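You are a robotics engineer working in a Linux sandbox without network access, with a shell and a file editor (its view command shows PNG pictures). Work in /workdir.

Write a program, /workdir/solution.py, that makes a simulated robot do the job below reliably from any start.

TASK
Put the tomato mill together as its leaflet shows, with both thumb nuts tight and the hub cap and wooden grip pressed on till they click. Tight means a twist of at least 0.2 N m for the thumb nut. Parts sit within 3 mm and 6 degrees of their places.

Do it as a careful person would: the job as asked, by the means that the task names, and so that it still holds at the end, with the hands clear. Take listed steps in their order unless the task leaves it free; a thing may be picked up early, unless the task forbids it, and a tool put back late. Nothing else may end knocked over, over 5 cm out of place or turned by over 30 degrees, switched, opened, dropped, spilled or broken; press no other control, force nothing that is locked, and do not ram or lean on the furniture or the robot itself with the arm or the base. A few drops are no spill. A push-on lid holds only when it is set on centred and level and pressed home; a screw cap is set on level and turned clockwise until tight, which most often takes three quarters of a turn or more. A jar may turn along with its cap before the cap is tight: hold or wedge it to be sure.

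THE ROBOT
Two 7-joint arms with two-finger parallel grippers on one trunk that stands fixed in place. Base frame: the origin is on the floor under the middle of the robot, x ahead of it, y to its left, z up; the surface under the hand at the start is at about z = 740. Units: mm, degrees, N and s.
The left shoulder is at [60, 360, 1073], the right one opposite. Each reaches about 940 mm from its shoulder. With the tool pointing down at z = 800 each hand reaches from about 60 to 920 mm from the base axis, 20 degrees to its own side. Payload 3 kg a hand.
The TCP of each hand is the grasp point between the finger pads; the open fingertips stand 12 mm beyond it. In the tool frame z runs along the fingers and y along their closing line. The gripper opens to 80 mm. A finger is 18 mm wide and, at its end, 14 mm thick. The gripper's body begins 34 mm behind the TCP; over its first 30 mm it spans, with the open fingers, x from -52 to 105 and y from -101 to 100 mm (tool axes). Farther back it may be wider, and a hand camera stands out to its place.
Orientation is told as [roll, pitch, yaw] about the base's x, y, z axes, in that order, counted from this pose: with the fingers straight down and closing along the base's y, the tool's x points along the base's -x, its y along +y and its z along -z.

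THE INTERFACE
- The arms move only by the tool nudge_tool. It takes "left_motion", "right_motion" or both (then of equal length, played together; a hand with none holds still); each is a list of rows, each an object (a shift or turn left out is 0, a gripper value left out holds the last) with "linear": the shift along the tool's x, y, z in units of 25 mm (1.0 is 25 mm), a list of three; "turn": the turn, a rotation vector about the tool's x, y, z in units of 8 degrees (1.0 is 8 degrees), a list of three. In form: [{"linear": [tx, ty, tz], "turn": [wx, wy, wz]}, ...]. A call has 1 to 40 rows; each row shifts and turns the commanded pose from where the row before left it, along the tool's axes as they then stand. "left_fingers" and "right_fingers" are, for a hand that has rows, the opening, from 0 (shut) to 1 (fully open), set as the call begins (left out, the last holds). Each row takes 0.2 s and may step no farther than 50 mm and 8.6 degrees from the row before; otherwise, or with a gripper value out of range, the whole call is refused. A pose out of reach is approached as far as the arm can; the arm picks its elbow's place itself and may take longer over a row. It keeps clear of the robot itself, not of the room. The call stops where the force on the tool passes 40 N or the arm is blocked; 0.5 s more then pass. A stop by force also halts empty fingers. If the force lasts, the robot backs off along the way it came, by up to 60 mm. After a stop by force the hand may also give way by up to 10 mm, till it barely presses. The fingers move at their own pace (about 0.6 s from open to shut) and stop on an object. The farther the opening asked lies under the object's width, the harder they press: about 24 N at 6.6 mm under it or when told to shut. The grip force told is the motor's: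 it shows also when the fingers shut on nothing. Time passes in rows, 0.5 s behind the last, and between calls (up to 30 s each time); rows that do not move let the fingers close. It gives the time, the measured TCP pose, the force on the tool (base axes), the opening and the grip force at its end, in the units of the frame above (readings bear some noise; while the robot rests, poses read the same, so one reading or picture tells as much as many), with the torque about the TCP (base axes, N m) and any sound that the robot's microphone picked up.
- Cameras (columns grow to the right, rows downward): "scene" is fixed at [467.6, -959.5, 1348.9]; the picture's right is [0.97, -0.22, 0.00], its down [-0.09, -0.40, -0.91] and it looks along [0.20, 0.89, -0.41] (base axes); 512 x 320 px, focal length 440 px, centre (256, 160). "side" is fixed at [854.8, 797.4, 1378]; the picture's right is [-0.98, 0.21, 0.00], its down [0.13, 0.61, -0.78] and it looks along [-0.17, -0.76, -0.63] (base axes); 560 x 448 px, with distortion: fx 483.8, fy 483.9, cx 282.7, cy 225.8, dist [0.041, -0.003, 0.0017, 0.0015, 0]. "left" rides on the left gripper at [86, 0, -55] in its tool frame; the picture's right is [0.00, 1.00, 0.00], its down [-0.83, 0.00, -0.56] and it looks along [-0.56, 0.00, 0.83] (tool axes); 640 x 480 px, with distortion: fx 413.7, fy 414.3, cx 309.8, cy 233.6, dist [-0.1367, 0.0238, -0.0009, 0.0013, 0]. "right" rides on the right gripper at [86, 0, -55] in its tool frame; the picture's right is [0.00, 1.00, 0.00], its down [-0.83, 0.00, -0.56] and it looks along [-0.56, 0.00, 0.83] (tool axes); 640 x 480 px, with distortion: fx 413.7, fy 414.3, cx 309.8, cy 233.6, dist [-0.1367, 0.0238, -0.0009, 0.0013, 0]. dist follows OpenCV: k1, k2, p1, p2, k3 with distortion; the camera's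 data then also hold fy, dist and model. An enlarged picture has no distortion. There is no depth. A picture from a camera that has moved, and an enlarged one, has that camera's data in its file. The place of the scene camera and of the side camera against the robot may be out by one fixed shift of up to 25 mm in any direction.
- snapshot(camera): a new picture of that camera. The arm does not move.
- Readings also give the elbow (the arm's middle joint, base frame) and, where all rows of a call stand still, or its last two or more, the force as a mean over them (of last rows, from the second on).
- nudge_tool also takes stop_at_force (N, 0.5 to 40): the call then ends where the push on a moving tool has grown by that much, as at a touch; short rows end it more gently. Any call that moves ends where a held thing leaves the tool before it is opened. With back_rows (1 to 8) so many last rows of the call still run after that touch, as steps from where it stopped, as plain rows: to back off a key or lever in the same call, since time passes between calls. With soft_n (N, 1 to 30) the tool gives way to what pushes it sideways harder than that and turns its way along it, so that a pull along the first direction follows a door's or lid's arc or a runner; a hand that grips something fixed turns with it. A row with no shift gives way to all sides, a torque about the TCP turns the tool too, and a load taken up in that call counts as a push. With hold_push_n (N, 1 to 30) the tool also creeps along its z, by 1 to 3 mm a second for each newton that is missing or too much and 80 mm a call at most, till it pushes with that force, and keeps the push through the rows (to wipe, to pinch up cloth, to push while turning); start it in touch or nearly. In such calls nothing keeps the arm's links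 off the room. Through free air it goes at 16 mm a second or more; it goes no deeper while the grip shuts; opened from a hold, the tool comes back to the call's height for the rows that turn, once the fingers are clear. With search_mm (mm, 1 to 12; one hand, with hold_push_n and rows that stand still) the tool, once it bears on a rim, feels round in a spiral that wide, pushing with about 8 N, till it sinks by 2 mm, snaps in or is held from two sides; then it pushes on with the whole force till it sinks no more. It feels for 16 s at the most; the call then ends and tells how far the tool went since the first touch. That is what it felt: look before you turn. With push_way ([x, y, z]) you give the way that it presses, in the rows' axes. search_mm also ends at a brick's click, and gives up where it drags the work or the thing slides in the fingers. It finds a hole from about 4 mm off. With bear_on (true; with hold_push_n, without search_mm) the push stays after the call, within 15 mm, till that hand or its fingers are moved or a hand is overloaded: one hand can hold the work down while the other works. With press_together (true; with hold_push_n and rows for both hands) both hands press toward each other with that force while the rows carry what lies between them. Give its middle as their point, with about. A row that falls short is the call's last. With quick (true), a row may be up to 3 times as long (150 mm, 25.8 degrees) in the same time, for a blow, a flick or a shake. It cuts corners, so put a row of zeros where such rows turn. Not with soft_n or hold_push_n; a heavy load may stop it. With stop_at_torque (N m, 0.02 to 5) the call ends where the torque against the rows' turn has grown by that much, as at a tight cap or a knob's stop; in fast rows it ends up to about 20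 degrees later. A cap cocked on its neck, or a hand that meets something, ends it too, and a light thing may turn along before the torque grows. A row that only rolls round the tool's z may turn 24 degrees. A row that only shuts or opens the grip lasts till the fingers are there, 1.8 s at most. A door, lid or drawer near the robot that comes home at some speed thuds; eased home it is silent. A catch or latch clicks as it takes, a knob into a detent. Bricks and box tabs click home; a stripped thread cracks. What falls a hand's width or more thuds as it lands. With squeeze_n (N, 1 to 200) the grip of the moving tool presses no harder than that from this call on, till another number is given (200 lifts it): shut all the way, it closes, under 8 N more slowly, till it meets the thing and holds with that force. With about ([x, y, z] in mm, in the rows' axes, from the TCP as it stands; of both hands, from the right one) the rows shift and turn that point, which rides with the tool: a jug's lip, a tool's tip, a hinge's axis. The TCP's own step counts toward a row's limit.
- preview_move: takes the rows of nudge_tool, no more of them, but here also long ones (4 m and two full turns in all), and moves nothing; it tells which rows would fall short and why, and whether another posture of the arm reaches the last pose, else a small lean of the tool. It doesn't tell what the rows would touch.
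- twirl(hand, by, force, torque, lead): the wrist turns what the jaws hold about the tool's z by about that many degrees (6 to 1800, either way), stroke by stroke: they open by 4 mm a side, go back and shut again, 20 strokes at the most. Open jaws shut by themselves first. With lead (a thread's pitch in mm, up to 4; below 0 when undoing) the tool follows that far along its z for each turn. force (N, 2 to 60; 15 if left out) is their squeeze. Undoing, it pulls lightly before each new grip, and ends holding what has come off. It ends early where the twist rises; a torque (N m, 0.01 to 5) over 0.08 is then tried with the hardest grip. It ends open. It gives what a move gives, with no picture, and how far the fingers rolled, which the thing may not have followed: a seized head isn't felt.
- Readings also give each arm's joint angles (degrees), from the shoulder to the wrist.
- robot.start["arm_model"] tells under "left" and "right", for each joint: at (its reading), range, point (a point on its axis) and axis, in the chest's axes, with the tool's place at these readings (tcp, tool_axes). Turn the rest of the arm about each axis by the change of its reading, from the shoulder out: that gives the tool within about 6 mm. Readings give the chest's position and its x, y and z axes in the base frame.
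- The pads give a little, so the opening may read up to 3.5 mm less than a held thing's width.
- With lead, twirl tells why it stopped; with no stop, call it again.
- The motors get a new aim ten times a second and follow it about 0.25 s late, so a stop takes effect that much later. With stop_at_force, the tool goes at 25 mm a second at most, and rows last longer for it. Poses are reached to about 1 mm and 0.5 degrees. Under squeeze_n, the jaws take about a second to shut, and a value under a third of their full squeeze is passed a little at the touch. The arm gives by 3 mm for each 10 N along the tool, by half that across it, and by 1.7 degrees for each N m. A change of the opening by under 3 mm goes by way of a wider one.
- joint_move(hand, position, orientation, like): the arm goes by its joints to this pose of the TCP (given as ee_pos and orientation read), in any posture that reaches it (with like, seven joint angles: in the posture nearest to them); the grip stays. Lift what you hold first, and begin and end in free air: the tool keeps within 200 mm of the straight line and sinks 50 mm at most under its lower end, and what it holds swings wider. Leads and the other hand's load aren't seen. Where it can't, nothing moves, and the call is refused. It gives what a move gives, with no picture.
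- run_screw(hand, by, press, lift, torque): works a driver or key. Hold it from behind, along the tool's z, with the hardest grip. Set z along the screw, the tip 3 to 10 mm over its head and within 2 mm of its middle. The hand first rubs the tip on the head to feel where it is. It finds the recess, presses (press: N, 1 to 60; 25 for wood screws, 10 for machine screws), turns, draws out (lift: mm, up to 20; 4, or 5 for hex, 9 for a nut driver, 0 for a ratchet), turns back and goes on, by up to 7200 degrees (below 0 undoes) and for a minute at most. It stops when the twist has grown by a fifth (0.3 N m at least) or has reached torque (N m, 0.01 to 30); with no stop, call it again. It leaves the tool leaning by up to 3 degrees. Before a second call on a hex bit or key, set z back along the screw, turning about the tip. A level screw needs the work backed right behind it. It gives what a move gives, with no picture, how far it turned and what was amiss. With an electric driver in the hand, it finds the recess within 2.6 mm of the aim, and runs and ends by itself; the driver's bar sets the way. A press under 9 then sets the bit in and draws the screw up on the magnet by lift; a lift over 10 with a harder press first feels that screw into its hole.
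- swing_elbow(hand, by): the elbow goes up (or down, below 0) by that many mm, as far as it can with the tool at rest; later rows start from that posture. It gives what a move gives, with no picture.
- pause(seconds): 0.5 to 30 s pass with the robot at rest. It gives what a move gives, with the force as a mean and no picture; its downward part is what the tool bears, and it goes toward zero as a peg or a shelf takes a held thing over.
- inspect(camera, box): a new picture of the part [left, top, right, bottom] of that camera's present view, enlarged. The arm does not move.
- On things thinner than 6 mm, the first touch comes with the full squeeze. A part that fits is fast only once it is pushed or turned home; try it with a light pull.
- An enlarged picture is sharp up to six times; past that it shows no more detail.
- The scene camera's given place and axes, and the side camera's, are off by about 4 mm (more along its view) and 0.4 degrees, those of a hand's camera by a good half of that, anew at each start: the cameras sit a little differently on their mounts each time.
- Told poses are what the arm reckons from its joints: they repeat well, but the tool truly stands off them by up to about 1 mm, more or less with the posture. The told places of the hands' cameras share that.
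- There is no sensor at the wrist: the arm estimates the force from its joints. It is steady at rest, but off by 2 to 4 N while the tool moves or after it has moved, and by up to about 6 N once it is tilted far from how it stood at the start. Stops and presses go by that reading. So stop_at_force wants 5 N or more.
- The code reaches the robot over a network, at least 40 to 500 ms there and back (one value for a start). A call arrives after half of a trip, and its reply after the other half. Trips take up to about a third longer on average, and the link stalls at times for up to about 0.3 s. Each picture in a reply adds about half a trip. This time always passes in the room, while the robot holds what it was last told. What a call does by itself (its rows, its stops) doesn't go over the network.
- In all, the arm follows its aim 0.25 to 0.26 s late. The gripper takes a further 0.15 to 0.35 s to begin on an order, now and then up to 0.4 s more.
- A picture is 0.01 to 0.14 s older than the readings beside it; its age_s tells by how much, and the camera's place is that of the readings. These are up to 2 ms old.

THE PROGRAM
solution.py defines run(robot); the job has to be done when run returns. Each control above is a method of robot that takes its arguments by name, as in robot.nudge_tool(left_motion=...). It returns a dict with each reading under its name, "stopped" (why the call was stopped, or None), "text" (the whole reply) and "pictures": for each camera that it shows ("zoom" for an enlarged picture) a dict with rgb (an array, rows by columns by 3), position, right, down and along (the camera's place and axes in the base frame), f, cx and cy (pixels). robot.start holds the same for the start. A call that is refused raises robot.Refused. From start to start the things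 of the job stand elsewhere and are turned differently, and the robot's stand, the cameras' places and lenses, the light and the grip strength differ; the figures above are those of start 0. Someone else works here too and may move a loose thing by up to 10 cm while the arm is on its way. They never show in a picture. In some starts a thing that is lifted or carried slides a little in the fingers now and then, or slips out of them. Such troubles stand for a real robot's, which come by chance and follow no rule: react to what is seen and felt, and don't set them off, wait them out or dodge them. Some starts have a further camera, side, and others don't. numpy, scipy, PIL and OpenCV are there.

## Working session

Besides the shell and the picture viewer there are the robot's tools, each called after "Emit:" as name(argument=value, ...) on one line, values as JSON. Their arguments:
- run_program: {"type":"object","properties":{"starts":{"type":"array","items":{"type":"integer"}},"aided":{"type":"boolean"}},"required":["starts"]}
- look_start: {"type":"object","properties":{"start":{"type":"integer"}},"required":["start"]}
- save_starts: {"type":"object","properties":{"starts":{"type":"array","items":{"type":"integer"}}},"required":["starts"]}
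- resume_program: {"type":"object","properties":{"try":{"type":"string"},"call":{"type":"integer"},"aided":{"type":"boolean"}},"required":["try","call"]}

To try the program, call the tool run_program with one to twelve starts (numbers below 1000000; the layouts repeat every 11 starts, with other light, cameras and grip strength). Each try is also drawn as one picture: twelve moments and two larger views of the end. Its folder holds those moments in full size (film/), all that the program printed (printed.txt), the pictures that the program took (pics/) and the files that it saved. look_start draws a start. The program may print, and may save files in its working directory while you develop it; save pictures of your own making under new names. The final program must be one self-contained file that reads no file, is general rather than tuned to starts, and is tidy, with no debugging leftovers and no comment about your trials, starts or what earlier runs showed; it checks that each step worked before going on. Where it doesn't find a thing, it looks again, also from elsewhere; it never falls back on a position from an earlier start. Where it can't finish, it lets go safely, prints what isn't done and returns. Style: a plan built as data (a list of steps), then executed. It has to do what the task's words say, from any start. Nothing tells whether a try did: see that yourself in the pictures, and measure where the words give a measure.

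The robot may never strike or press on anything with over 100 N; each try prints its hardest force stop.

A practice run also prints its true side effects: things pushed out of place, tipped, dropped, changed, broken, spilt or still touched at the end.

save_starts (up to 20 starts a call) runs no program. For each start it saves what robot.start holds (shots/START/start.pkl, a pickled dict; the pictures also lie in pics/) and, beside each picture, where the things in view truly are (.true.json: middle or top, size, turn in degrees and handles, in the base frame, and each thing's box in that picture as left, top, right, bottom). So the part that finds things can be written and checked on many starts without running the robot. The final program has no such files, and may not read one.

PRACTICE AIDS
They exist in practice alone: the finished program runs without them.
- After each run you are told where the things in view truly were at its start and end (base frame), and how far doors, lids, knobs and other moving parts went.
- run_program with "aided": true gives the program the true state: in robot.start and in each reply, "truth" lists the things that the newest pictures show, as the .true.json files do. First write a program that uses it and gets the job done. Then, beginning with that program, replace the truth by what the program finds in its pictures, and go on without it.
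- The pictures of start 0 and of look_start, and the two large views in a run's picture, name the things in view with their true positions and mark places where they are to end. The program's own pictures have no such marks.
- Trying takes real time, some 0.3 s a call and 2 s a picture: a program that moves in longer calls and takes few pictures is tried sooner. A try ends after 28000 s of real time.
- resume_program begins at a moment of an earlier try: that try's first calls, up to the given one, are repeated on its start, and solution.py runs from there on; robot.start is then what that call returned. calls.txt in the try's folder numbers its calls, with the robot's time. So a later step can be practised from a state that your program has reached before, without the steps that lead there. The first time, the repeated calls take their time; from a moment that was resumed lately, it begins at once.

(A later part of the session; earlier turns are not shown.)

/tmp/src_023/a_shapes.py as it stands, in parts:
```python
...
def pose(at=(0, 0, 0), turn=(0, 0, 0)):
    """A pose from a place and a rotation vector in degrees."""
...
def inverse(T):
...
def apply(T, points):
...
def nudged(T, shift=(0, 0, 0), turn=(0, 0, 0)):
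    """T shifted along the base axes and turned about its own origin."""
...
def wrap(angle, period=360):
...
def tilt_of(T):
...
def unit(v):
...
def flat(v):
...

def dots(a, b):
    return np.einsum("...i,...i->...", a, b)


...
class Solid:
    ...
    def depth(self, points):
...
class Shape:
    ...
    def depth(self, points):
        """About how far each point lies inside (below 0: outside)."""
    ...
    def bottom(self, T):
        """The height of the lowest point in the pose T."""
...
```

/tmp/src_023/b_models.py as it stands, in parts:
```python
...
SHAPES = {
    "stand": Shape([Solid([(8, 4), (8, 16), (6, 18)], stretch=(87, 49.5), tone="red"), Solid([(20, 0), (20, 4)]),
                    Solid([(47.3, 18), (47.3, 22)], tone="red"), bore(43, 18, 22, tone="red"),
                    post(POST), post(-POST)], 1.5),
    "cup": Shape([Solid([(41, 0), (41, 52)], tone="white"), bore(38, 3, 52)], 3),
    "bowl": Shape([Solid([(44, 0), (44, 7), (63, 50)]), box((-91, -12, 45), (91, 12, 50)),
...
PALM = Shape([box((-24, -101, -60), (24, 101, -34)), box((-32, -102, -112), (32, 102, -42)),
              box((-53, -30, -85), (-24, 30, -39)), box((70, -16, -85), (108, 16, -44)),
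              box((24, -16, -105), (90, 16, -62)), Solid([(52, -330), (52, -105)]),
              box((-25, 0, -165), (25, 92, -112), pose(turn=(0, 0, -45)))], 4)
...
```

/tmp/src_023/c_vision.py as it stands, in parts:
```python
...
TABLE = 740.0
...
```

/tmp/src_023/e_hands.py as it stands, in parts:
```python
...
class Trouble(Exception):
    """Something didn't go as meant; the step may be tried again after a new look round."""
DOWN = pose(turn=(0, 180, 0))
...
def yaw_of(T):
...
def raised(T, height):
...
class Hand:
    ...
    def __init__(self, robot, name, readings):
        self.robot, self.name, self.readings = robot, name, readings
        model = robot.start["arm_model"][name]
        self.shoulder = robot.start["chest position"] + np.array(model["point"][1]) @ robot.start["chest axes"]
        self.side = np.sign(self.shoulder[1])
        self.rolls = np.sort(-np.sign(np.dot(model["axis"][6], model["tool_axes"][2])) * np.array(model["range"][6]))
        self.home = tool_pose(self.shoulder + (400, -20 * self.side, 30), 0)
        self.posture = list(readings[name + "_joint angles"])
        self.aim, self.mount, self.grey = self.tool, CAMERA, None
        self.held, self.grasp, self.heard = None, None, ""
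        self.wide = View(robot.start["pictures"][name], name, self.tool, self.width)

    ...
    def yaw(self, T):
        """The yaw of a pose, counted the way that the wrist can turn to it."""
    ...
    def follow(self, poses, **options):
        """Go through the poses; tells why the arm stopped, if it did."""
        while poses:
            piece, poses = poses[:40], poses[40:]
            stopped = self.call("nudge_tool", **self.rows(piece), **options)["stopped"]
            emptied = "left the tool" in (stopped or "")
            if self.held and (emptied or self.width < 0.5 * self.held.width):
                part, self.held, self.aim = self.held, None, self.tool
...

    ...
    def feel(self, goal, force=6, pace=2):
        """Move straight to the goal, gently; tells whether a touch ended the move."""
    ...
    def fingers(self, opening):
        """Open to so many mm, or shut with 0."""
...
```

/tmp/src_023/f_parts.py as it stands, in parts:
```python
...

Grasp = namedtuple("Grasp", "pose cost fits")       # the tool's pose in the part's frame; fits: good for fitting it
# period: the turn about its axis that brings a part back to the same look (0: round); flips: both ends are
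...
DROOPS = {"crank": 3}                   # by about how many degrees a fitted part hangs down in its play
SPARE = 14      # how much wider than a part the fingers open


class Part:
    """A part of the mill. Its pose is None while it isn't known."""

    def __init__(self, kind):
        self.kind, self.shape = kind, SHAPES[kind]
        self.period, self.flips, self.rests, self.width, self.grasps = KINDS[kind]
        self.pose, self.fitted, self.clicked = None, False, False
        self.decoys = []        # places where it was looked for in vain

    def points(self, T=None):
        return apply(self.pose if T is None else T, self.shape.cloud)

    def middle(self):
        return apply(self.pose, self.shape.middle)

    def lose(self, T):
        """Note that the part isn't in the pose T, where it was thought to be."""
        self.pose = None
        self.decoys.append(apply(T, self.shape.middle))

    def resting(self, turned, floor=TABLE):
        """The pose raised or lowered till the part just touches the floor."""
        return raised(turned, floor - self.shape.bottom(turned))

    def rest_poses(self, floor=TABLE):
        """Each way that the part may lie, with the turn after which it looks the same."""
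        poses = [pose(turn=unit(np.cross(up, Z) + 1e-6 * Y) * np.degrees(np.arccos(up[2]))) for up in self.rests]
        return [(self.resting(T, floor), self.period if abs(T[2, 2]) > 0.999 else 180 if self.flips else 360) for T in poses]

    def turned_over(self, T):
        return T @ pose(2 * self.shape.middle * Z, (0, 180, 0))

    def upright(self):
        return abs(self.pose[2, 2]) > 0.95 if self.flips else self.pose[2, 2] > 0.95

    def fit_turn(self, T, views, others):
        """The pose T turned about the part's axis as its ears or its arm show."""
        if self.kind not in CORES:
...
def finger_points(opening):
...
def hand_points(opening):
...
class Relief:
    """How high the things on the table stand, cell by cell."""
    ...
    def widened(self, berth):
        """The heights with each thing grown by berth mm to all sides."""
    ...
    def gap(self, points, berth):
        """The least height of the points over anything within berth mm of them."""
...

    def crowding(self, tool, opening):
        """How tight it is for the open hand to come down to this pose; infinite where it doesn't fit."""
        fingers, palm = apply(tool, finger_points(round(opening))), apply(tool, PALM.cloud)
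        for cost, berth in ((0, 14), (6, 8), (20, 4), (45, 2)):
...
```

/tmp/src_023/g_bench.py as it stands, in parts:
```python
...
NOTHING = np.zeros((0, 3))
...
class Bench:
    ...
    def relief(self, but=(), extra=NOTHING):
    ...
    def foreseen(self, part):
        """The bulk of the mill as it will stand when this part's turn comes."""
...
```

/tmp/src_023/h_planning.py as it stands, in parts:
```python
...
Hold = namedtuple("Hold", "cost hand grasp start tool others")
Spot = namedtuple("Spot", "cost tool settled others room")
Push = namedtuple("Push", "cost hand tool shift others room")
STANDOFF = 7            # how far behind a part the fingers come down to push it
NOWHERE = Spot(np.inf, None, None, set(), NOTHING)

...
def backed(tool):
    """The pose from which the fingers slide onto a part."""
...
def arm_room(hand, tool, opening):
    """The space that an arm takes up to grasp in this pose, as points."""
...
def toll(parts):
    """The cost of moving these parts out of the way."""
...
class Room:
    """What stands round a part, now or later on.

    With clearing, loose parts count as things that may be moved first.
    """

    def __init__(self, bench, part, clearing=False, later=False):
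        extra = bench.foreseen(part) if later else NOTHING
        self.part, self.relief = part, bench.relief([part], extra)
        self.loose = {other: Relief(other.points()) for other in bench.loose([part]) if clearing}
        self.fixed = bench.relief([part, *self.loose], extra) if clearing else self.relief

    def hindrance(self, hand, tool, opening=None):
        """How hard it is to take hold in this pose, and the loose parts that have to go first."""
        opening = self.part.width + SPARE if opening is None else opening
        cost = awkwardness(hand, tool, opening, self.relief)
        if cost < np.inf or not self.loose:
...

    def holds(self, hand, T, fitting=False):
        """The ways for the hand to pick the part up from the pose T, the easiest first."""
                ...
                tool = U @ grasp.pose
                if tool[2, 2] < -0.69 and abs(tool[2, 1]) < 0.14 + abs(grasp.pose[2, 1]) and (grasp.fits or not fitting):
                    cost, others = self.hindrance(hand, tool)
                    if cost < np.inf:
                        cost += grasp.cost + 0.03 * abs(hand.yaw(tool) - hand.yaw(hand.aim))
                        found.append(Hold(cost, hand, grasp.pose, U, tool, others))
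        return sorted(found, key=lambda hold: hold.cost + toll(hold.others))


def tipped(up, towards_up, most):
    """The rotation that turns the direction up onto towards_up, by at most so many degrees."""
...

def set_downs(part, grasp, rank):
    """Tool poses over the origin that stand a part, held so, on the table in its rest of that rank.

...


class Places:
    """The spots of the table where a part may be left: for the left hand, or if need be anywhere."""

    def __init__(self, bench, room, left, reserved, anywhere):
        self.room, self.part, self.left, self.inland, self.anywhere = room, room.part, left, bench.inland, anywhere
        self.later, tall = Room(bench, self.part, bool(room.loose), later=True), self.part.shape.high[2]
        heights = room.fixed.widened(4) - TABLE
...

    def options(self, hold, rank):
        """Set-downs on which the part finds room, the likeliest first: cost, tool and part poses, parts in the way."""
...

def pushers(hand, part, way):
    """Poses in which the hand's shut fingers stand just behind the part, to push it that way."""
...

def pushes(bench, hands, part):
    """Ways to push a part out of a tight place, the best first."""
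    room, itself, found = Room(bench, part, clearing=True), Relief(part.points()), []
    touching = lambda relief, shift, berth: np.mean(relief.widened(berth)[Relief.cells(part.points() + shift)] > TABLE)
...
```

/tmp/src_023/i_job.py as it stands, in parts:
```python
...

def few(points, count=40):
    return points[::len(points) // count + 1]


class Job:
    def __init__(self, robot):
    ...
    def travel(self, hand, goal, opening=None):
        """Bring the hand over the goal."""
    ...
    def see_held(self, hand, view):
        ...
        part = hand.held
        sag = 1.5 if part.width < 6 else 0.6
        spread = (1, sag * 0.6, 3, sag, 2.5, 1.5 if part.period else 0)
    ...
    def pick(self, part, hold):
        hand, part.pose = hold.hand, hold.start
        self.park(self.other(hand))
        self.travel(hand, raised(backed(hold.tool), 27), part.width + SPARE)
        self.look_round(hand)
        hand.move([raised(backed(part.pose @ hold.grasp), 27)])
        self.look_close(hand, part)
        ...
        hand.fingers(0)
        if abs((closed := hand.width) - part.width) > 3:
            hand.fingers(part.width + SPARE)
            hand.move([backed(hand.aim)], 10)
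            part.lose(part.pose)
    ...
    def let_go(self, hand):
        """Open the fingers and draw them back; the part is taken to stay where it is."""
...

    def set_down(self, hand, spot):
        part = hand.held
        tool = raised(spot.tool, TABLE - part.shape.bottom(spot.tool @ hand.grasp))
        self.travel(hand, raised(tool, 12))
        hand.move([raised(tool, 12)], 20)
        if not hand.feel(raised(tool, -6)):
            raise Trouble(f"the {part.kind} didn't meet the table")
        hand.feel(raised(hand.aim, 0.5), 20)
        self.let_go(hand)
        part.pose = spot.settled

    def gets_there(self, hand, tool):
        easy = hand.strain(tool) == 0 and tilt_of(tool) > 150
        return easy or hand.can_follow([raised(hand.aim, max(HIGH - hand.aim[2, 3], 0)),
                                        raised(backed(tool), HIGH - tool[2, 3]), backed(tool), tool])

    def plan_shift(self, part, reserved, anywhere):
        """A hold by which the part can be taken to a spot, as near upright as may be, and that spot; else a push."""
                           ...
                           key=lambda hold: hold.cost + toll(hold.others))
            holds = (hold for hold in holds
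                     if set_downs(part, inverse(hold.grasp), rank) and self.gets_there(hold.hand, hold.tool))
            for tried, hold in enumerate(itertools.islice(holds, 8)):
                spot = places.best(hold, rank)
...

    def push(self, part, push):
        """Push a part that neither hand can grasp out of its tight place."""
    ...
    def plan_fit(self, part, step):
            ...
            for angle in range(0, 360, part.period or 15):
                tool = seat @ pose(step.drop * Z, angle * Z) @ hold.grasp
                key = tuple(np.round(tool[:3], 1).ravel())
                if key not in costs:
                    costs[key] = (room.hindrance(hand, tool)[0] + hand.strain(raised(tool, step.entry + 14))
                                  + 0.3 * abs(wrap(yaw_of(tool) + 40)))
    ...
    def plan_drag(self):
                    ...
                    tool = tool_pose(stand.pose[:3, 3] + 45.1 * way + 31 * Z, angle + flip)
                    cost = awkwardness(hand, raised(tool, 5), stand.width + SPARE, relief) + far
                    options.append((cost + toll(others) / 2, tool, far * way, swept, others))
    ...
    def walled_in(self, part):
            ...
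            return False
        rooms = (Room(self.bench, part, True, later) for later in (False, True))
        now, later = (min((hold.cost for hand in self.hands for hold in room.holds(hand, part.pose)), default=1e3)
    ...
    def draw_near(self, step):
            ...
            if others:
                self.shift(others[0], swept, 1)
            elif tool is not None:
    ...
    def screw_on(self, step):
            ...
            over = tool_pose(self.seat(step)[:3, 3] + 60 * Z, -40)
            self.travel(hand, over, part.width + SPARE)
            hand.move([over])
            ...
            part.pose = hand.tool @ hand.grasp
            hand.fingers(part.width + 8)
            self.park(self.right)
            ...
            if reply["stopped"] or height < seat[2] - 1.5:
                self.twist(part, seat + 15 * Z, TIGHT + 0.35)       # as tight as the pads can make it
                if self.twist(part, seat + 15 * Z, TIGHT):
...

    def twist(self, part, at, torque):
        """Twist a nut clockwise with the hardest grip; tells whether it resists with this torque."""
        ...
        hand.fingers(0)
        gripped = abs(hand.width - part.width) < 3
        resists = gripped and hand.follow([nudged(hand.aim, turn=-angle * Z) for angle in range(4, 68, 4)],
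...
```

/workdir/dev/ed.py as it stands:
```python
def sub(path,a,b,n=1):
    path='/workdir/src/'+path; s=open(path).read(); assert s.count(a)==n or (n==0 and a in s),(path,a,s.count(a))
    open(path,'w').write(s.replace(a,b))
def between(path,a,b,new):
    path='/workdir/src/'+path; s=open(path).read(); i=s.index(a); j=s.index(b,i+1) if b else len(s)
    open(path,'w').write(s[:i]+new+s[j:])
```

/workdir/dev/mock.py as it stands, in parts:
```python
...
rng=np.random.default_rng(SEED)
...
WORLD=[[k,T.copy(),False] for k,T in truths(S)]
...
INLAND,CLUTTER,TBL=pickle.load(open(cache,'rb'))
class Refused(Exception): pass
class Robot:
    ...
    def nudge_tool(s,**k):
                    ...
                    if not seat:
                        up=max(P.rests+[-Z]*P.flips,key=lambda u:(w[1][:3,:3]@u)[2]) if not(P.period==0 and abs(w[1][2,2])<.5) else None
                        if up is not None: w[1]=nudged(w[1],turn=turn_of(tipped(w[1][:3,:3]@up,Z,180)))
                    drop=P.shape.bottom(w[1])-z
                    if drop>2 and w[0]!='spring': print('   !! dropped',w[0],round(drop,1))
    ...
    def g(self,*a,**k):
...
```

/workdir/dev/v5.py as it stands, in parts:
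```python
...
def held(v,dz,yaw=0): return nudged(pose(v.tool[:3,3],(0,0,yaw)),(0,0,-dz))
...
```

```bash
cd /workdir; cat > /tmp/e6.py <<'E'
exec(open('/workdir/dev/ed.py').read())
between('f_parts.py','Grasp = namedtuple(','CORES = ','''SPARE = 14      # how much wider than a part the fingers open
STEADY = 16     # a part that is let go leaning by no more than so many degrees merely rocks into place
NUT = 26.5      # a thumb nut's width
PITCHES = (0, 13, 26, 38, 45, 64, 77, 90, 103, 116, 154, 167)


class Grasp(namedtuple("Grasp", "pose width cost fits leeway", defaults=(False, STEADY))):
    """The tool's pose in a part's frame, and the part's width there.

    fits: it is good for fitting the part. leeway: how far the part, held so, may lean and still fall the right way.
    """

    @property
    def opening(self):
        return min(self.width + SPARE, 80)


def pinches(width, heights, back, spins=range(0, 360, 15), pitches=PITCHES):
    """Grasps across a part's axis, from above or pitched about the line that the fingers close on."""
    return [Grasp(pose((0, 0, height), (0, 0, spin)) @ pose(turn=(0, sign * pitch, 0)) @ DOWN @ pose((0, 0, -behind)),
                  width, 8 * rank + 6 * (behind > back), pitch == 0)
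            for rank, height in enumerate(heights) for spin in spins for pitch in pitches
            for sign in ((1, -1) if pitch else (1,)) for behind in ((back, 8) if pitch else (back,))]


def bar_pinches(width, offsets, height, back):
    """Grasps across a bar, at its middle or, when that can't be got at, farther along."""
    return [Grasp(pose((sign * offset, 0, height), (0, sign * pitch, 0)) @ DOWN @ pose((0, 0, -back), (0, 0, flip)),
                  width, 1.3 * offset + pitch, offset == pitch == 0)
            for offset in offsets for sign in (1, -1) for pitch in PITCHES[:5] for flip in (0, 180)]


def rim_pinches(width, radius, height, lean, spins):
    """Grasps of a wall from above."""
    return [Grasp(pose(turn=(0, 0, spin)) @ pose((0, radius, height), (-lean, 0, 0)) @ DOWN @ pose(turn=(0, 0, flip)),
                  width, 0, True) for spin in spins for flip in (0, 180)]


def righting(width, frames, pitches, backs, leeway):
    """Grasps for turning a fallen part back: they close along each frame's y and are pitched about it."""
    return [Grasp(frame @ pose(turn=pitch * Y) @ DOWN @ pose((0, 0, -back), (0, 0, flip)), width, 60 + back, False, leeway)
            for frame in frames for pitch in pitches for back in backs for flip in (0, 180)]


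def all_round(at):
    return [pose(turn=spin * Z) @ pose(at) for spin in range(0, 360, 15)]


# period: the turn about its axis that brings a part back to the same look (0: round); flips: both ends are
# alike; rests: the directions in its own frame that may point up when it lies on the table, the right one first.
Kind = namedtuple("Kind", "period flips rests grasps")
KINDS = {
    "stand": Kind(180, False, [Z], []),
    "bridge": Kind(180, True, [Z, Y], bar_pinches(28, (0, 12, 25, 45, 70), 8, 6) + righting(
        12, [pose((x, 0, 6), (-90, 0, 0)) for x in (-50, -20, 20, 50)], (-26, 0, 26, 154, 180, 206), [11], 56)),
    "bowl": Kind(180, False, [Z], rim_pinches(4, 59.7, 46, 24, (-15, 0, 15, 165, 180, 195))),
    "cup": Kind(0, False, [Z, X], rim_pinches(3, 39.5, 50, 0, range(0, 360, 15))
                + righting(3, all_round((0, 39.5, 46)), (-48, 48), [4], STEADY)),
    "spindle": Kind(120, False, [Z, (0.69, 0.69, -0.23)], pinches(14, [71, 58], 3)),
    "sieve": Kind(0, False, [Z, (0.45, 0, -0.89)], pinches(11, [17], 3, pitches=PITCHES[:5])
                  + righting(74, all_round((16, 0, 1.5)), (108, 118, 128), [12], 64)),
    "crank": Kind(360, False, [Z, (-0.1, 1, 0), (-0.1, -1, 0), (0.27, 0, -0.96)],
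                  pinches(24.5, [9.5], 6, (-30, -15, 0, 15, 30, 150, 165, 180, 195, 210), PITCHES[:3])
                  + righting(68.5, [pose((22, 0, 6), (0, 0, yaw)) for yaw in (84, 96)], (-90, -70, -50, 50, 70, 90), (8, 11), 24)
                  + righting(24.5, [pose((0, 0, 6))], (-120, -135), (8, 12), 72)),
    "grip": Kind(0, False, [Z, X, -Z], pinches(24, [26, 12], 6)),
    "nut": Kind(0, False, [Z, X, -Z], pinches(NUT, [9], 6)),
    "sleeve": Kind(0, True, [Z, X], pinches(18.5, [16], 6)),
    "cap": Kind(0, False, [Z, X, -Z], pinches(20, [8.5], 6)),
    "spring": Kind(0, True, [Z, X], pinches(20, [35], 5)),
}
''')
sub('f_parts.py','SPARE = 14      # how much wider than a part the fingers open\n\n\nclass Part','\n\nclass Part')
sub('f_parts.py','self.period, self.flips, self.rests, self.width, self.grasps = KINDS[kind]','self.period, self.flips, rests, self.grasps = KINDS[kind]\n        self.rests = unit(np.array(rests))')
sub('e_hands.py','0.5 * self.held.width','0.5 * self.hold.grasp.width')
sub('e_hands.py','        self.held, self.grasp, self.heard = None, None, ""\n','''        self.held, self.hold, self.heard = None, None, ""
        self.carried = None         # the held part's pose in the tool's frame
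''')
import re
for f in ('h_planning.py','i_job.py'):
    p='/workdir/src/'+f; s=open(p).read(); s=re.sub(r'(hand|left)\.grasp\b',r'\1.carried',s); open(p,'w').write(s)
f='h_planning.py'
sub(f,'Spot = namedtuple("Spot", "cost tool settled others room")','Release = namedtuple("Release", "cost tool settled tumbles")\nSpot = namedtuple("Spot", "cost release others room")')
sub(f,'NOWHERE = Spot(np.inf, None, None, set(), NOTHING)','NOWHERE = Spot(np.inf, None, set(), NOTHING)')
sub(f,'''tool, opening=None):
        """How hard it is to take hold in this pose, and the loose parts that have to go first."""
        opening = self.part.width + SPARE if opening is None else opening
''','''tool, opening):
        """How hard it is to take hold in this pose, and the loose parts that have to go first."""
''')
sub(f,'''                if tool[2, 2] < -0.69 and abs(tool[2, 1]) < 0.14 + abs(grasp.pose[2, 1]) and (grasp.fits or not fitting):
                    cost, others = self.hindrance(hand, tool)
''','''                slant = 0.14 + abs(grasp.pose[2, 1]) * grasp.fits
                if tool[2, 2] < -0.69 and abs(tool[2, 1]) < slant and (grasp.fits or not fitting):
                    cost, others = self.hindrance(hand, tool, grasp.opening)
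''')
sub(f,'Hold(cost, hand, grasp.pose, U, tool, others)','Hold(cost, hand, grasp, U, tool, others)')
between(f,'def set_downs(','class Places','''def release(part, grasp, rank):
    """How to let a part go over the origin so that it comes to lie in its rest of that rank; None if there is no way.

    Where the hand can't stand it down squarely, the part is let go leaning, or from a little above the table.
    """
    carried, rest = inverse(grasp.pose), part.rests[rank]
    up, axis = carried[:3, :3] @ rest, carried[:3, 2]
    if part.period == 0:
        up = rest[2] * axis + flat(rest) * unit(axis[2] * axis - Z + 1e-6 * X)
    if part.flips:
        up = up * -np.sign(up[2] + 1e-9)
    options = []
    for lean in (0, 6, 11, *range(STEADY, grasp.leeway + 1, 8)):
        tool = tipped(apply(tipped(up, -Z, lean), up), Z, 180)
        points = part.points(tool @ carried)
        foot = points[points[:, 2] < points[:, 2].min() + 1].mean(0)
        tool = nudged(tool, (-foot[0], -foot[1], TABLE - part.shape.bottom(tool @ carried)))
        drop = max(TABLE + 1 - apply(tool, finger_points(round(grasp.opening)))[:, 2].min(),
                   TABLE + 4 - apply(tool, PALM.cloud)[:, 2].min(), 0)
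        if tool[2, 2] < -0.35 and drop <= 20 * (grasp.leeway > STEADY):
            fall = pose(TABLE * Z) @ tipped(tool[:3, :3] @ up, Z, 180) @ pose(-TABLE * Z)
            settled = part.resting(fall @ tool @ carried)
            centring = pose(-apply(settled, part.shape.middle) * (1, 1, 0))
            options.append(Release(2 * lean + 3 * drop, centring @ raised(tool, drop), centring @ settled,
                                   lean > STEADY or drop > 0))
    return min(options, key=lambda option: option.cost, default=None)


''')
between(f,'    def options(self, hold, rank):','def pushers','''    def options(self, hold, way):
        """Where the part, let go in this way, finds room, the likeliest first: cost, move and the parts in the way."""
        options, loose = [], list(self.room.loose)
        for angle in range(0, 360, 20):
            turn = pose(turn=(0, 0, angle + yaw_of(hold.tool) - yaw_of(way.tool)))
            footprint = few(self.part.points(turn @ way.settled), 80)[:, :2]
            cells = Relief.cells(self.spots[:, None] + footprint)
            space, inland = self.space[cells].min(1), self.inland[cells].min(1)
            met = np.array([self.room.loose[other].widened(14)[cells].max(1) > TABLE for other in loose], bool)
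            met = met.reshape(len(loose), len(self.spots))
            costs = (way.cost + 0.12 * np.linalg.norm(self.spots - hold.tool[:2, 3], axis=1) + 0.15 * abs(wrap(angle))
                     + 2.5 * np.maximum(32 - space, 0) + 0.8 * np.maximum(60 - inland, 0) + self.remote)
            options += [(costs[i], pose((*self.spots[i], 0)) @ turn,
                         hold.others | {other for other, hit in zip(loose, met[:, i]) if hit})
                        for i in np.flatnonzero((space > 4) & (inland > 18))]
        return sorted(options, key=lambda option: option[0] + toll(option[-1]))

    def best(self, hold, rank):
        """The best spot for the part, held so, to lie in its rest of that rank."""
        hand, way, best, tried = hold.hand, release(self.part, hold.grasp, rank), NOWHERE, 0
        for cost, move, others in self.options(hold, way) if way else []:
            if cost + toll(others) >= best.cost or tried > 60:
                break
            tool, settled = move @ way.tool, move @ way.settled
            more, crowd = self.room.hindrance(hand, tool, hold.grasp.opening)
            cost, others = cost + more + 0.1 * abs(hand.yaw(tool) - hand.yaw(hold.tool)), others | crowd
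            if cost + toll(others) < best.cost:
                tried += 1
                again = self.later.holds(self.left, settled, fitting=rank == 0)[:1]
                if again or self.anywhere and flat(settled[:3, 3] - self.left.shoulder) > 780:
                    others = others.union(*[next_hold.others for next_hold in again])
                    cost += toll(others) + (again[0].cost if again else 30)
                    room = [arm_room(h.hand, h.tool, h.grasp.opening) for h in [hold, hold._replace(tool=tool)] + again]
                    spot = Spot(cost, way._replace(tool=tool, settled=settled), others,
                                np.vstack(room + [self.part.points(settled)]))
                    best = min(best, spot, key=lambda spot: spot.cost)
        return best


''')
f='i_job.py'
sub(f,'''def few(points, count=40):
    return points[::len(points) // count + 1]


''','')
sub('a_shapes.py','def dots(a, b):','''def few(points, count=40):
    return points[::len(points) // count + 1]


def dots(a, b):''')
sub(f,'sag = 1.5 if part.width < 6 else 0.6','sag = 1.5 if hand.hold.grasp.width < 6 else 0.6')
sub(f,'''        hand, part.pose = hold.hand, hold.start
''','''        hand, grasp, part.pose = hold.hand, hold.grasp, hold.start
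''')
sub(f,'raised(backed(hold.tool), 27), part.width + SPARE)','raised(backed(hold.tool), 27), grasp.opening)')
sub(f,'part.pose @ hold.grasp','part.pose @ grasp.pose',2)
sub(f,'''- part.width) > 3:
            hand.fingers(part.width + SPARE)''','''- grasp.width) > 3:
            hand.fingers(grasp.opening)''')
sub(f,'hand.held, hand.carried, part.clicked = part, inverse(hold.grasp), False','hand.held, hand.hold, hand.carried, part.clicked = part, hold, inverse(grasp.pose), False')
sub(f,'''        hand.fingers(part.width + SPARE)
        hand.move([backed(hand.aim), raised''','''        hand.fingers(hand.hold.grasp.opening)
        hand.move([backed(hand.aim), raised''')
sub(f,'hold = Hold(0, hand, inverse(hand.carried), None, hand.aim, set())','hold = Hold(0, hand, hand.hold.grasp._replace(pose=inverse(hand.carried)), None, hand.aim, set())')
between(f,'    def set_down(self','    def gets_there','''    def set_down(self, hand, spot):
        part, (_, tool, settled, tumbles) = hand.held, spot.release
        touch = TABLE - part.shape.bottom(tool @ hand.carried)
        tool = raised(tool, max(touch, 0) if tumbles else touch)
        self.travel(hand, raised(tool, 12))
        hand.move([raised(tool, 12)], 20)
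        if hand.feel(raised(tool, 0 if tumbles else -6)):
            hand.feel(raised(hand.aim, 0.5), 20)
        elif not tumbles:
            raise Trouble(f"the {part.kind} didn't meet the table")
        self.let_go(hand)
        part.pose = settled

''')
sub(f,'''            holds = (hold for hold in holds
                     if set_downs(part, inverse(hold.grasp), rank) and self.gets_there(hold.hand, hold.tool))
''','''            holds = (hold for hold in holds if release(part, hold.grasp, rank) and self.gets_there(hold.hand, hold.tool))
''')
sub(f,'angle * Z) @ hold.grasp','angle * Z) @ hold.grasp.pose')
sub(f,'room.hindrance(hand, tool)[0]','room.hindrance(hand, tool, hold.grasp.opening)[0]')
sub(f,'stand.width + SPARE, relief)','18, relief)')
sub(f,'self.travel(hand, over, part.width + SPARE)','self.travel(hand, over, NUT + SPARE)')
sub(f,'hand.fingers(part.width + 8)','hand.fingers(NUT + 8)')
sub(f,'abs(hand.width - part.width) < 3','abs(hand.width - NUT) < 3')
sub(f,'hand.fingers(part.width + SPARE)','hand.fingers(NUT + SPARE)')
sub(f,'self.twist(part, seat','self.twist(seat',2)
sub(f,'def twist(self, part, at, torque)','def twist(self, at, torque)')
E
python3 /tmp/e6.py; grep -n "\.grasp\b" src/i_job.py | cut -c1-150; grep -n "width\|set_downs\|\.grasp" dev/mock.py dev/wrap.py | cut -c1-200
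```

```text
99:        sag = 1.5 if hand.hold.grasp.width < 6 else 0.6
184:        hand, grasp, part.pose = hold.hand, hold.grasp, hold.start
223:        hand.fingers(hand.hold.grasp.opening)
230:        hold = Hold(0, hand, hand.hold.grasp._replace(pose=inverse(hand.carried)), None, hand.aim, set())
261:            holds = (hold for hold in holds if release(part, hold.grasp, rank) and self.gets_there(hold.hand, hold.tool))
336:                tool = seat @ pose(step.drop * Z, angle * Z) @ hold.grasp.pose
339:                    costs[key] = (room.hindrance(hand, tool, hold.grasp.opening)[0] + hand.strain(raised(tool, step.entry + 14))
dev/mock.py:23:            r[h+'_ee_pos']=np.round(s.T[h][:3,3],1).tolist(); r[h+'_orientation']=np.round(Rotation.from_matrix((s.T[h]@inverse(DOWN))[:3,:3]).as_euler('xyz',degrees=True),1).tolist(); 
dev/mock.py:61:                    s.held[h]=(best,inverse(s.T[h])@best[1]); s.w[h]=Part(best[0]).width or 4.3
dev/wrap.py:26:    if control=='twirl': _log('twirl',{a:b for a,b in k.items() if a!='hand'},[l for l in r['text'].split('\n') if not l.startswith(('left_','right_','chest','time'))],_r(r[n+'_ee_pos']
dev/wrap.py:32:        _log('.',n[0],len(k[n+'_motion']),extra or '',_r(r[n+'_ee_pos']),_r(r[n+'_orientation']),'F',_r(r[n+'_force']),('T'+_r(r[n+'_torque'],2)) if 'stop_at_torque' in k else '','w',r[
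```

```bash
cd /workdir; python3 - <<'E'
exec(open('/workdir/dev/ed.py').read())
sub('f_parts.py','righting(74, all_round((16, 0, 1.5))','righting(74.5, all_round((13, 0, 1.5))')
p='/workdir/dev/mock.py'; s=open(p).read()
s=s.replace("s.w[h]=Part(best[0]).width or 4.3","s.w[h]=min({g.width for g in Part(best[0]).grasps}|{4.3},key=lambda x:abs(min(x+SPARE,80)-s.w[h])+.01*(x==4.3)) if best[0]!='stand' else 4.3")
a=s.index("                        up=max(P.rests"); b=s.index("                    drop=P.shape.bottom")
s=s[:a]+"                        w[1]=topple(P,w[1])\n"+s[b:]
s=s.replace("class Refused(Exception)","""def topple(P,T):
    sh=P.shape; com={'spindle':(0,0,35),'crank':(21.9,0,6.7),'sieve':(0,0,2.5),'cup':(0,0,19.5),'bowl':(0,0,26.7)}.get(P.kind,sh.middle); p=sh.lines[:,0]-com
    h=lambda u:-(p@u).min(); u=T[2,:3].copy(); ways=np.random.default_rng(1).normal(size=(60,3)); ways=unit(ways)
    for it in range(300):
        c=unit(u+.02*ways); hs=-(p@c.T).min(0)
        if hs.min()>h(u)-.002: break
        u=c[hs.argmin()]
    rests=list(P.rests)+[-r for r in P.rests]*P.flips
    if P.period==0: rests=[r[2]*Z+flat(r)*unit(u*(1,1,0)+1e-9*X) for r in rests]
    if P.period==120: rests=[apply(pose(turn=a*Z),r) for r in rests for a in (0,120,240)]
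    u=max(rests,key=lambda r:r@u); pts=P.points(T); foot=pts[pts[:,2].argmin()]
    low=P.shape.bottom(T); T=pose(foot)@tipped(T[:3,:3]@u,Z,180)@pose(-foot)@T
    return P.resting(T,low)
if 'fall' in OPT:
    for w in WORLD:
        P=Part(w[0])
        if len(P.rests)>1 and w[0] in OPT:
            R,_=P.rest_poses()[rng.integers(1,len(P.rests))]
            rel=Relief(np.vstack([CLUTTER]+[apply(x[1],SHAPES[x[0]].cloud) for x in WORLD if x is not w]))
            for tr in range(900):
                U=pose((*(w[1][:2,3]*.3+.7*np.array([690,60])+rng.normal(0,60+tr/10,2)),0),(0,0,rng.uniform(0,360)))@R; q=P.points(U)
                if rel.gap(q*(1,1,0)+TABLE*Z,4)>-1 and q[:,0].min()>545 and q[:,0].max()<900: break
            w[1]=U; print('   ** fallen',w[0],U[:3,3].round(),round(tilt_of(U)))
class Refused(Exception)""",1)
open(p,'w').write(s)
E
sh dev/mk.sh x 0 1; sh dev/mk.sh "fall spindle" 2 3 4 5;  sh dev/mk.sh "fall sieve" 6 7 8 9
```

```text
== 0: moves 8: bridge-l spindle-r grip-r nut-l sieve-r spring-r nut-r cap-r 
START 0 time 982 calls 516 pics 124 cpu 48 fitted 13
== 1: moves 7: bridge-l sleeve-l spindle-r sieve-r spring-r nut-r grip-r 
START 1 time 934 calls 495 pics 121 cpu 33 fitted 13
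== 2: moves 5: bridge-l grip-r sleeve-l sieve-r grip-l 
   ** fallen spindle [725. -30. 767.] 103
spindle: the way to the crank can't be cleared
Not done: spindle, sleeve, sleeve, spring, bridge, nut, nut, spindle, crank, grip, crank, cap
START 2 time 434 calls 264 pics 73 cpu 107 fitted 3
== 3: moves 10: bridge-l spindle-r sieve-r spindle-r sleeve-l sleeve-l spring-r nut-r grip-r cap-r 
   ** fallen spindle [ 835. -139.  767.] 103
START 3 time 1037 calls 562 pics 130 cpu 65 fitted 13
== 4: moves 6: bridge-l sieve-r spindle-r spring-r grip-r 
   ** fallen spindle [741. -43. 767.] 103
   !! hand right hits spindle 1.1 [795. -82. 763.]
   !! hand right hits spindle 1.2 [796. -83. 758.]
   !! hand right hits spindle 1.0 [720. -78. 759.]
START 4 time 909 calls 478 pics 118 cpu 30 fitted 13
== 5: moves 6: bridge-l nut-l sieve-r spring-r spindle-r grip-r 
   ** fallen spindle [683. -26. 767.] 103
START 5 time 916 calls 489 pics 118 cpu 51 fitted 13
== 6: moves 6: bridge-l spindle-r spring-r sieve-r grip-r cap-r 
   ** fallen sieve [834. -34. 761.] 153
START 6 time 895 calls 475 pics 118 cpu 35 fitted 13
== 7: moves 6: bridge-l spindle-r sieve-r sieve-l spring-r grip-r 
   ** fallen sieve [ 725. -140.  761.] 153
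START 7 time 894 calls 472 pics 118 cpu 26 fitted 13
== 8: moves 7: spindle-r sieve-r bridge-l sieve-r spring-r grip-r cap-r 
   ** fallen sieve [752. -23. 761.] 153
START 8 time 930 calls 490 pics 121 cpu 30 fitted 13
== 9: moves 6: bridge-l sieve-l spindle-r spring-r grip-r cap-r 
   ** fallen sieve [ 663. -178.  761.] 153
START 9 time 909 calls 475 pics 118 cpu 25 fitted 13
```

```bash
cd /workdir; export OMP_NUM_THREADS=1 OPENBLAS_NUM_THREADS=1; cat > /tmp/sc.py <<'E'
exec(open('/workdir/dev/vt.py').read())
import collections
for k in KINDS:
    P=Part(k); bad=collections.Counter(); tot=collections.Counter()
    for g in P.grasps:
        d=max(P.shape.depth(apply(T,hand_points(g.opening))).max() for T in (g.pose,backed(g.pose)))
        key=(g.width,round(180-tilt_of(g.pose)),round(g.cost)); tot[key]+=1
        if d>-1: bad[key]+=1
    print(k,len(P.grasps),{a:(b,tot[a]) for a,b in bad.items()})
E
python3 /tmp/sc.py; grep -v "^ *[0-9].* \(bring_on\|carry\)" mk/2.txt | head -40
```

```text
stand 0 {}
bridge 148 {(28, 38, 38): (4, 4), (28, 45, 45): (4, 4), (28, 38, 54): (2, 4), (28, 45, 61): (2, 4), (28, 45, 78): (2, 4), (12, 90, 71): (8, 48)}
bowl 12 {(4, 24, 0): (12, 12)}
cup 144 {(3, 0, 0): (48, 48), (3, 48, 64): (96, 96)}
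spindle 2160 {(14, 116, 0): (24, 48), (14, 116, 6): (24, 48), (14, 154, 0): (48, 48), (14, 154, 6): (48, 48), (14, 167, 0): (48, 48), (14, 167, 6): (48, 48), (14, 103, 0): (15, 48), (14, 103, 6): (9, 48), (14, 0, 8): (24, 24), (14, 13, 8): (24, 48), (14, 13, 14): (24, 48), (14, 116, 8): (42, 48), (14, 116, 14): (36, 48), (14, 154, 8): (48, 48), (14, 154, 14): (48, 48), (14, 167, 8): (48, 48), (14, 167, 14): (48, 48), (14, 103, 8): (21, 48), (14, 103, 14): (3, 48)}
sieve 552 {}
crank 146 {}
grip 2160 {}
nut 1080 {}
sleeve 1080 {}
cap 1080 {}
spring 1080 {}
   ** fallen spindle [725. -30. 767.] 103
     2 survey     ['stand', 'left']  14s cpu 0.2  tool [ 460.  340. 1103.] yaw 0 lean 0
    17 pick       ['bridge', 'left']  17s cpu 0.2  tool [684. 102. 768.] yaw -90 lean 0
    33 set_down   ['left', 'left']  11s cpu 0.3  tool [ 621. -141.  800.] yaw -90 lean 0
    44 drag       ['left']  26s cpu 0.3  tool [719. 119. 955.] yaw 83 lean 0
    70 pick       ['cup', 'left']  16s cpu 0.1  tool [670. 280. 804.] yaw -71 lean 0
   101 pick       ['bowl', 'left']  14s cpu 0.1  tool [793. 306. 800.] yaw -67 lean 24
   152 pick       ['grip', 'right']  20s cpu 0.2  tool [ 870. -173.  785.] yaw 1 lean 26
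   172 set_down   ['right', 'right']  12s cpu 0.2  tool [650.  21. 815.] yaw 1 lean 26
   184 pick       ['sleeve', 'left']  19s cpu 0.2  tool [582. 158. 776.] yaw -7 lean 0
   203 set_down   ['left', 'left']  9s cpu 0.1  tool [671. 261. 808.] yaw -7 lean 0
   214 pick       ['sieve', 'right']  23s cpu 0.2  tool [888. -62. 773.] yaw 205 lean 38
   237 set_down   ['right', 'right']  14s cpu 0.3  tool [602. 182. 801.] yaw 225 lean 38
   251 pick       ['sieve', 'left']  23s cpu 0.2  tool [611. 191. 774.] yaw -45 lean 0
   290 pick       ['grip', 'left']  16s cpu 0.2  tool [661.  21. 786.] yaw 46 lean 0
   306 set_down   ['left', 'left']  10s cpu 0.1  tool [631. 191. 818.] yaw 6 lean 0
spindle: the way to the crank can't be cleared
   317 survey     ['spindle', 'left']  16s cpu 0.1  tool [ 460.  340. 1103.] yaw 0 lean 0
spindle: the way to the crank can't be cleared
   335 survey     ['spindle', 'left']  14s cpu 0.1  tool [ 460.  340. 1103.] yaw 0 lean 0
spindle: the way to the crank can't be cleared
   351 survey     ['spindle', 'left']  14s cpu 0.1  tool [ 460.  340. 1103.] yaw 0 lean 0
spindle: the way to the crank can't be cleared
   368 survey     ['spindle', 'left']  14s cpu 0.1  tool [ 460.  340. 1103.] yaw 0 lean 0
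spindle: the way to the crank can't be cleared
   385 survey     ['spindle', 'left']  14s cpu 0.1  tool [ 460.  340. 1103.] yaw 0 lean 0
spindle: the way to the crank can't be cleared
   401 survey     ['spindle', 'left']  14s cpu 0.1  tool [ 460.  340. 1103.] yaw 0 lean 0
spindle: the way to the crank can't be cleared
   418 survey     ['spindle', 'left']  14s cpu 0.2  tool [ 460.  340. 1103.] yaw 0 lean 0
spindle: the way to the crank can't be cleared
Not done: spindle, sleeve, sleeve, spring, bridge, nut, nut, spindle, crank, grip, crank, cap
START 2 time 434 calls 264 pics 73 cpu 107 fitted 3
```

```bash
cd /workdir; cat > /tmp/e7.py <<'E'
exec(open('/workdir/dev/ed.py').read())
f='f_parts.py'
sub(f,'pinches(14, [71, 58], 3)),','\n                    pinches(14, [71], 3, pitches=PITCHES[:8]) + pinches(14, [58], 5, pitches=PITCHES[2:8])),')
sub(f,'-0.23)], \n','-0.23)],\n')
sub(f,'(-26, 0, 26, 154, 180, 206)','(-13, 0, 13, 167, 180, 193)')
f='h_planning.py'
sub(f,'''    """What stands round a part, now or later on.

    With clearing, loose parts count as things that may be moved first.
    """

    def __init__(self, bench, part, clearing=False, later=False):
        extra = bench.foreseen(part) if later else NOTHING
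        self.part, self.relief = part, bench.relief([part], extra)
        self.loose = {other: Relief(other.points()) for other in bench.loose([part]) if clearing}
        self.fixed = bench.relief([part, *self.loose], extra) if clearing else self.relief
''','''    """What stands round a part, now or later on. The movable parts may be cleared away first."""

    def __init__(self, bench, part, movable=(), later=False):
        extra = bench.foreseen(part) if later else NOTHING
        self.part, self.relief = part, bench.relief([part], extra)
        self.loose = {other: Relief(other.points()) for other in movable}
        self.fixed = bench.relief([part, *movable], extra) if movable else self.relief
''')
sub(f,'Room(bench, self.part, bool(room.loose), later=True)','Room(bench, self.part, list(room.loose), later=True)')
sub(f,'''                again = self.later.holds(self.left, settled, fitting=rank == 0)[:1]
''','''                again = self.next_holds(settled, rank)
''')
sub(f,'''    def best(self, hold, rank):
        """The best spot''','''    def next_holds(self, T, rank):
        """The easiest hold, if there is one, by which the part is got on from the pose T in its rest of that rank."""
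        holds = self.later.holds(self.left, T, fitting=rank == 0)
        return list(itertools.islice((hold for hold in holds if rank == 0 or any(
            release(self.part, hold.grasp, better) for better in range(rank))), 1))

    def best(self, hold, rank):
        """The best spot''')
sub(f,'def pushes(bench, hands, part):','def pushes(bench, hands, part, movable):')
sub(f,'Room(bench, part, clearing=True)','Room(bench, part, movable)')
f='i_job.py'
sub(f,'Room(self.bench, part, True, later)','Room(self.bench, part, self.bench.loose([part]), later)')
sub(f,'self.shift(others[0], swept, 1)','self.shift(others[0], swept, anywhere=True)')
between(f,'    def plan_shift(','    def push(self','''    def plan_shift(self, part, reserved, anywhere, movable):
        """A hold by which the part can be taken to a spot, as near upright as may be, and that spot; else a push."""
        for rank, clearing in itertools.product(range(len(part.rests)), ([], movable)):
            room = Room(self.bench, part, clearing)
            places, plans = Places(self.bench, room, self.left, reserved, anywhere), []
            holds = sorted((hold for hand in self.hands for hold in room.holds(hand, part.pose)),
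                           key=lambda hold: hold.cost + toll(hold.others))
            holds = (hold for hold in holds if release(part, hold.grasp, rank) and self.gets_there(hold.hand, hold.tool))
            for tried, hold in enumerate(itertools.islice(holds, 8)):
                spot = places.best(hold, rank)
                plans += [(hold, spot)] * int(spot.cost < np.inf)
                if plans and tried >= 2:
                    break
            if plans:
                return min(plans, key=lambda plan: plan[0].cost + plan[1].cost)
        for push in pushes(self.bench, self.hands, part, movable)[:8]:
            if self.gets_there(push.hand, push.tool):
                return None, push
        raise Stuck(f"neither hand can get at the {part.kind}")

    def shift(self, part, reserved=NOTHING, anywhere=False, staying=()):
        """Take a part to a free spot outside the reserved space, first clearing what is in the way and needn't stay."""
        staying = [*staying, part]
        for _ in range(5):
            hold, plan = self.plan_shift(part, reserved, anywhere, self.bench.loose(staying))
            if not plan.others and hold is None:
                return self.push(part, plan)
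            if not plan.others:
                self.pick(part, hold)
                return self.set_down(hold.hand, plan)
            for other in sorted(plan.others, key=lambda other: -other.shape.high[2]):
                try:
                    self.shift(other, np.vstack([reserved, plan.room]), True, staying)
                except Stuck:
                    staying.append(other)
                    break
        raise Stuck(f"the way to the {part.kind} can't be cleared")

''')
sub('e_hands.py','''

DOWN = ''','''

class Stuck(Trouble):
    """There is no way to move a part as things stand."""


DOWN = ''')
E
python3 /tmp/e7.py; sh dev/mk.sh "fall spindle" 2 4 10 11 12 13; sh dev/mk.sh "fall crank" 14 15 16 17 18 19
```

```text
== 2: moves 7: bridge-l grip-r sleeve-l sieve-r bridge-l grip-l nut-r 
   ** fallen spindle [725. -30. 767.] 103
spindle: the spindle can't be seen where it was slid to
spindle: the way to the spindle can't be cleared
Not done: spindle, sleeve, sleeve, spring, bridge, nut, nut, spindle, crank, grip, crank, cap
START 2 time 1209 calls 703 pics 152 cpu 115 fitted 3
== 4: moves 6: bridge-l sieve-r spring-r spindle-r spindle-l grip-r 
   ** fallen spindle [741. -43. 767.] 103
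START 4 time 924 calls 489 pics 120 cpu 42 fitted 13
== 10: moves 8: bridge-l sleeve-l sieve-r crank-l spindle-r sleeve-r spring-r grip-r 
   ** fallen spindle [700. -24. 767.] 103
START 10 time 981 calls 528 pics 124 cpu 53 fitted 13
== 11: moves 8: bridge-l grip-r nut-l sieve-r spindle-r spring-r nut-r cap-r 
   ** fallen spindle [684.   0. 767.] 103
START 0 time 990 calls 518 pics 124 cpu 62 fitted 13
== 12: moves 7: bridge-l sleeve-l sleeve-l sieve-r spindle-l spring-r grip-r 
   ** fallen spindle [631.  14. 767.] 103
START 1 time 945 calls 497 pics 121 cpu 60 fitted 13
== 13: moves 9: bridge-r grip-r nut-l sieve-r spring-r cap-r spindle-r spindle-l bridge-l 
   ** fallen spindle [ 726. -162.  767.] 103
START 2 time 1017 calls 551 pics 129 cpu 81 fitted 13
== 14: moves 10: bridge-l sieve-r spindle-r sleeve-l sleeve-l spring-r nut-r crank-r grip-r cap-r 
   ** fallen crank [619. -71. 752.] 90
START 3 time 1036 calls 551 pics 130 cpu 50 fitted 13
== 15: moves 4: bridge-l sieve-r spindle-r spring-r 
   ** fallen crank [728. -61. 755.] 164
crank: the crank can't be brought to hand
Not done: crank, grip, crank, cap
START 4 time 1608 calls 884 pics 202 cpu 56 fitted 10
== 16: moves 6: bridge-l spindle-r sieve-r spring-r crank-r grip-r 
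   ** fallen crank [577.  -3. 752.] 90
START 5 time 909 calls 477 pics 118 cpu 54 fitted 13
== 17: moves 5: bridge-l sieve-r spindle-r spring-r grip-r 
   ** fallen crank [ 666. -115.  755.] 164
crank: the crank can't be brought to hand
crank: neither hand can get at the crank
Not done: crank, grip, crank, cap
START 6 time 1155 calls 617 pics 153 cpu 34 fitted 10
== 18: moves 4: bridge-l spindle-r nut-l sieve-r 
   ** fallen crank [633. 100. 755.] 164
   !! strain right [647. 180. 955.] -26 0
sleeve: neither hand can get at the sleeve
Not done: sleeve, spring, bridge, nut, nut, spindle, crank, grip, crank, cap
START 7 time 487 calls 296 pics 85 cpu 98 fitted 5
== 19: moves 9: bridge-l spindle-r sieve-r spindle-r spring-r crank-r crank-r grip-r cap-r 
   ** fallen crank [710. -54. 752.] 90
START 8 time 1005 calls 533 pics 127 cpu 53 fitted 13
```

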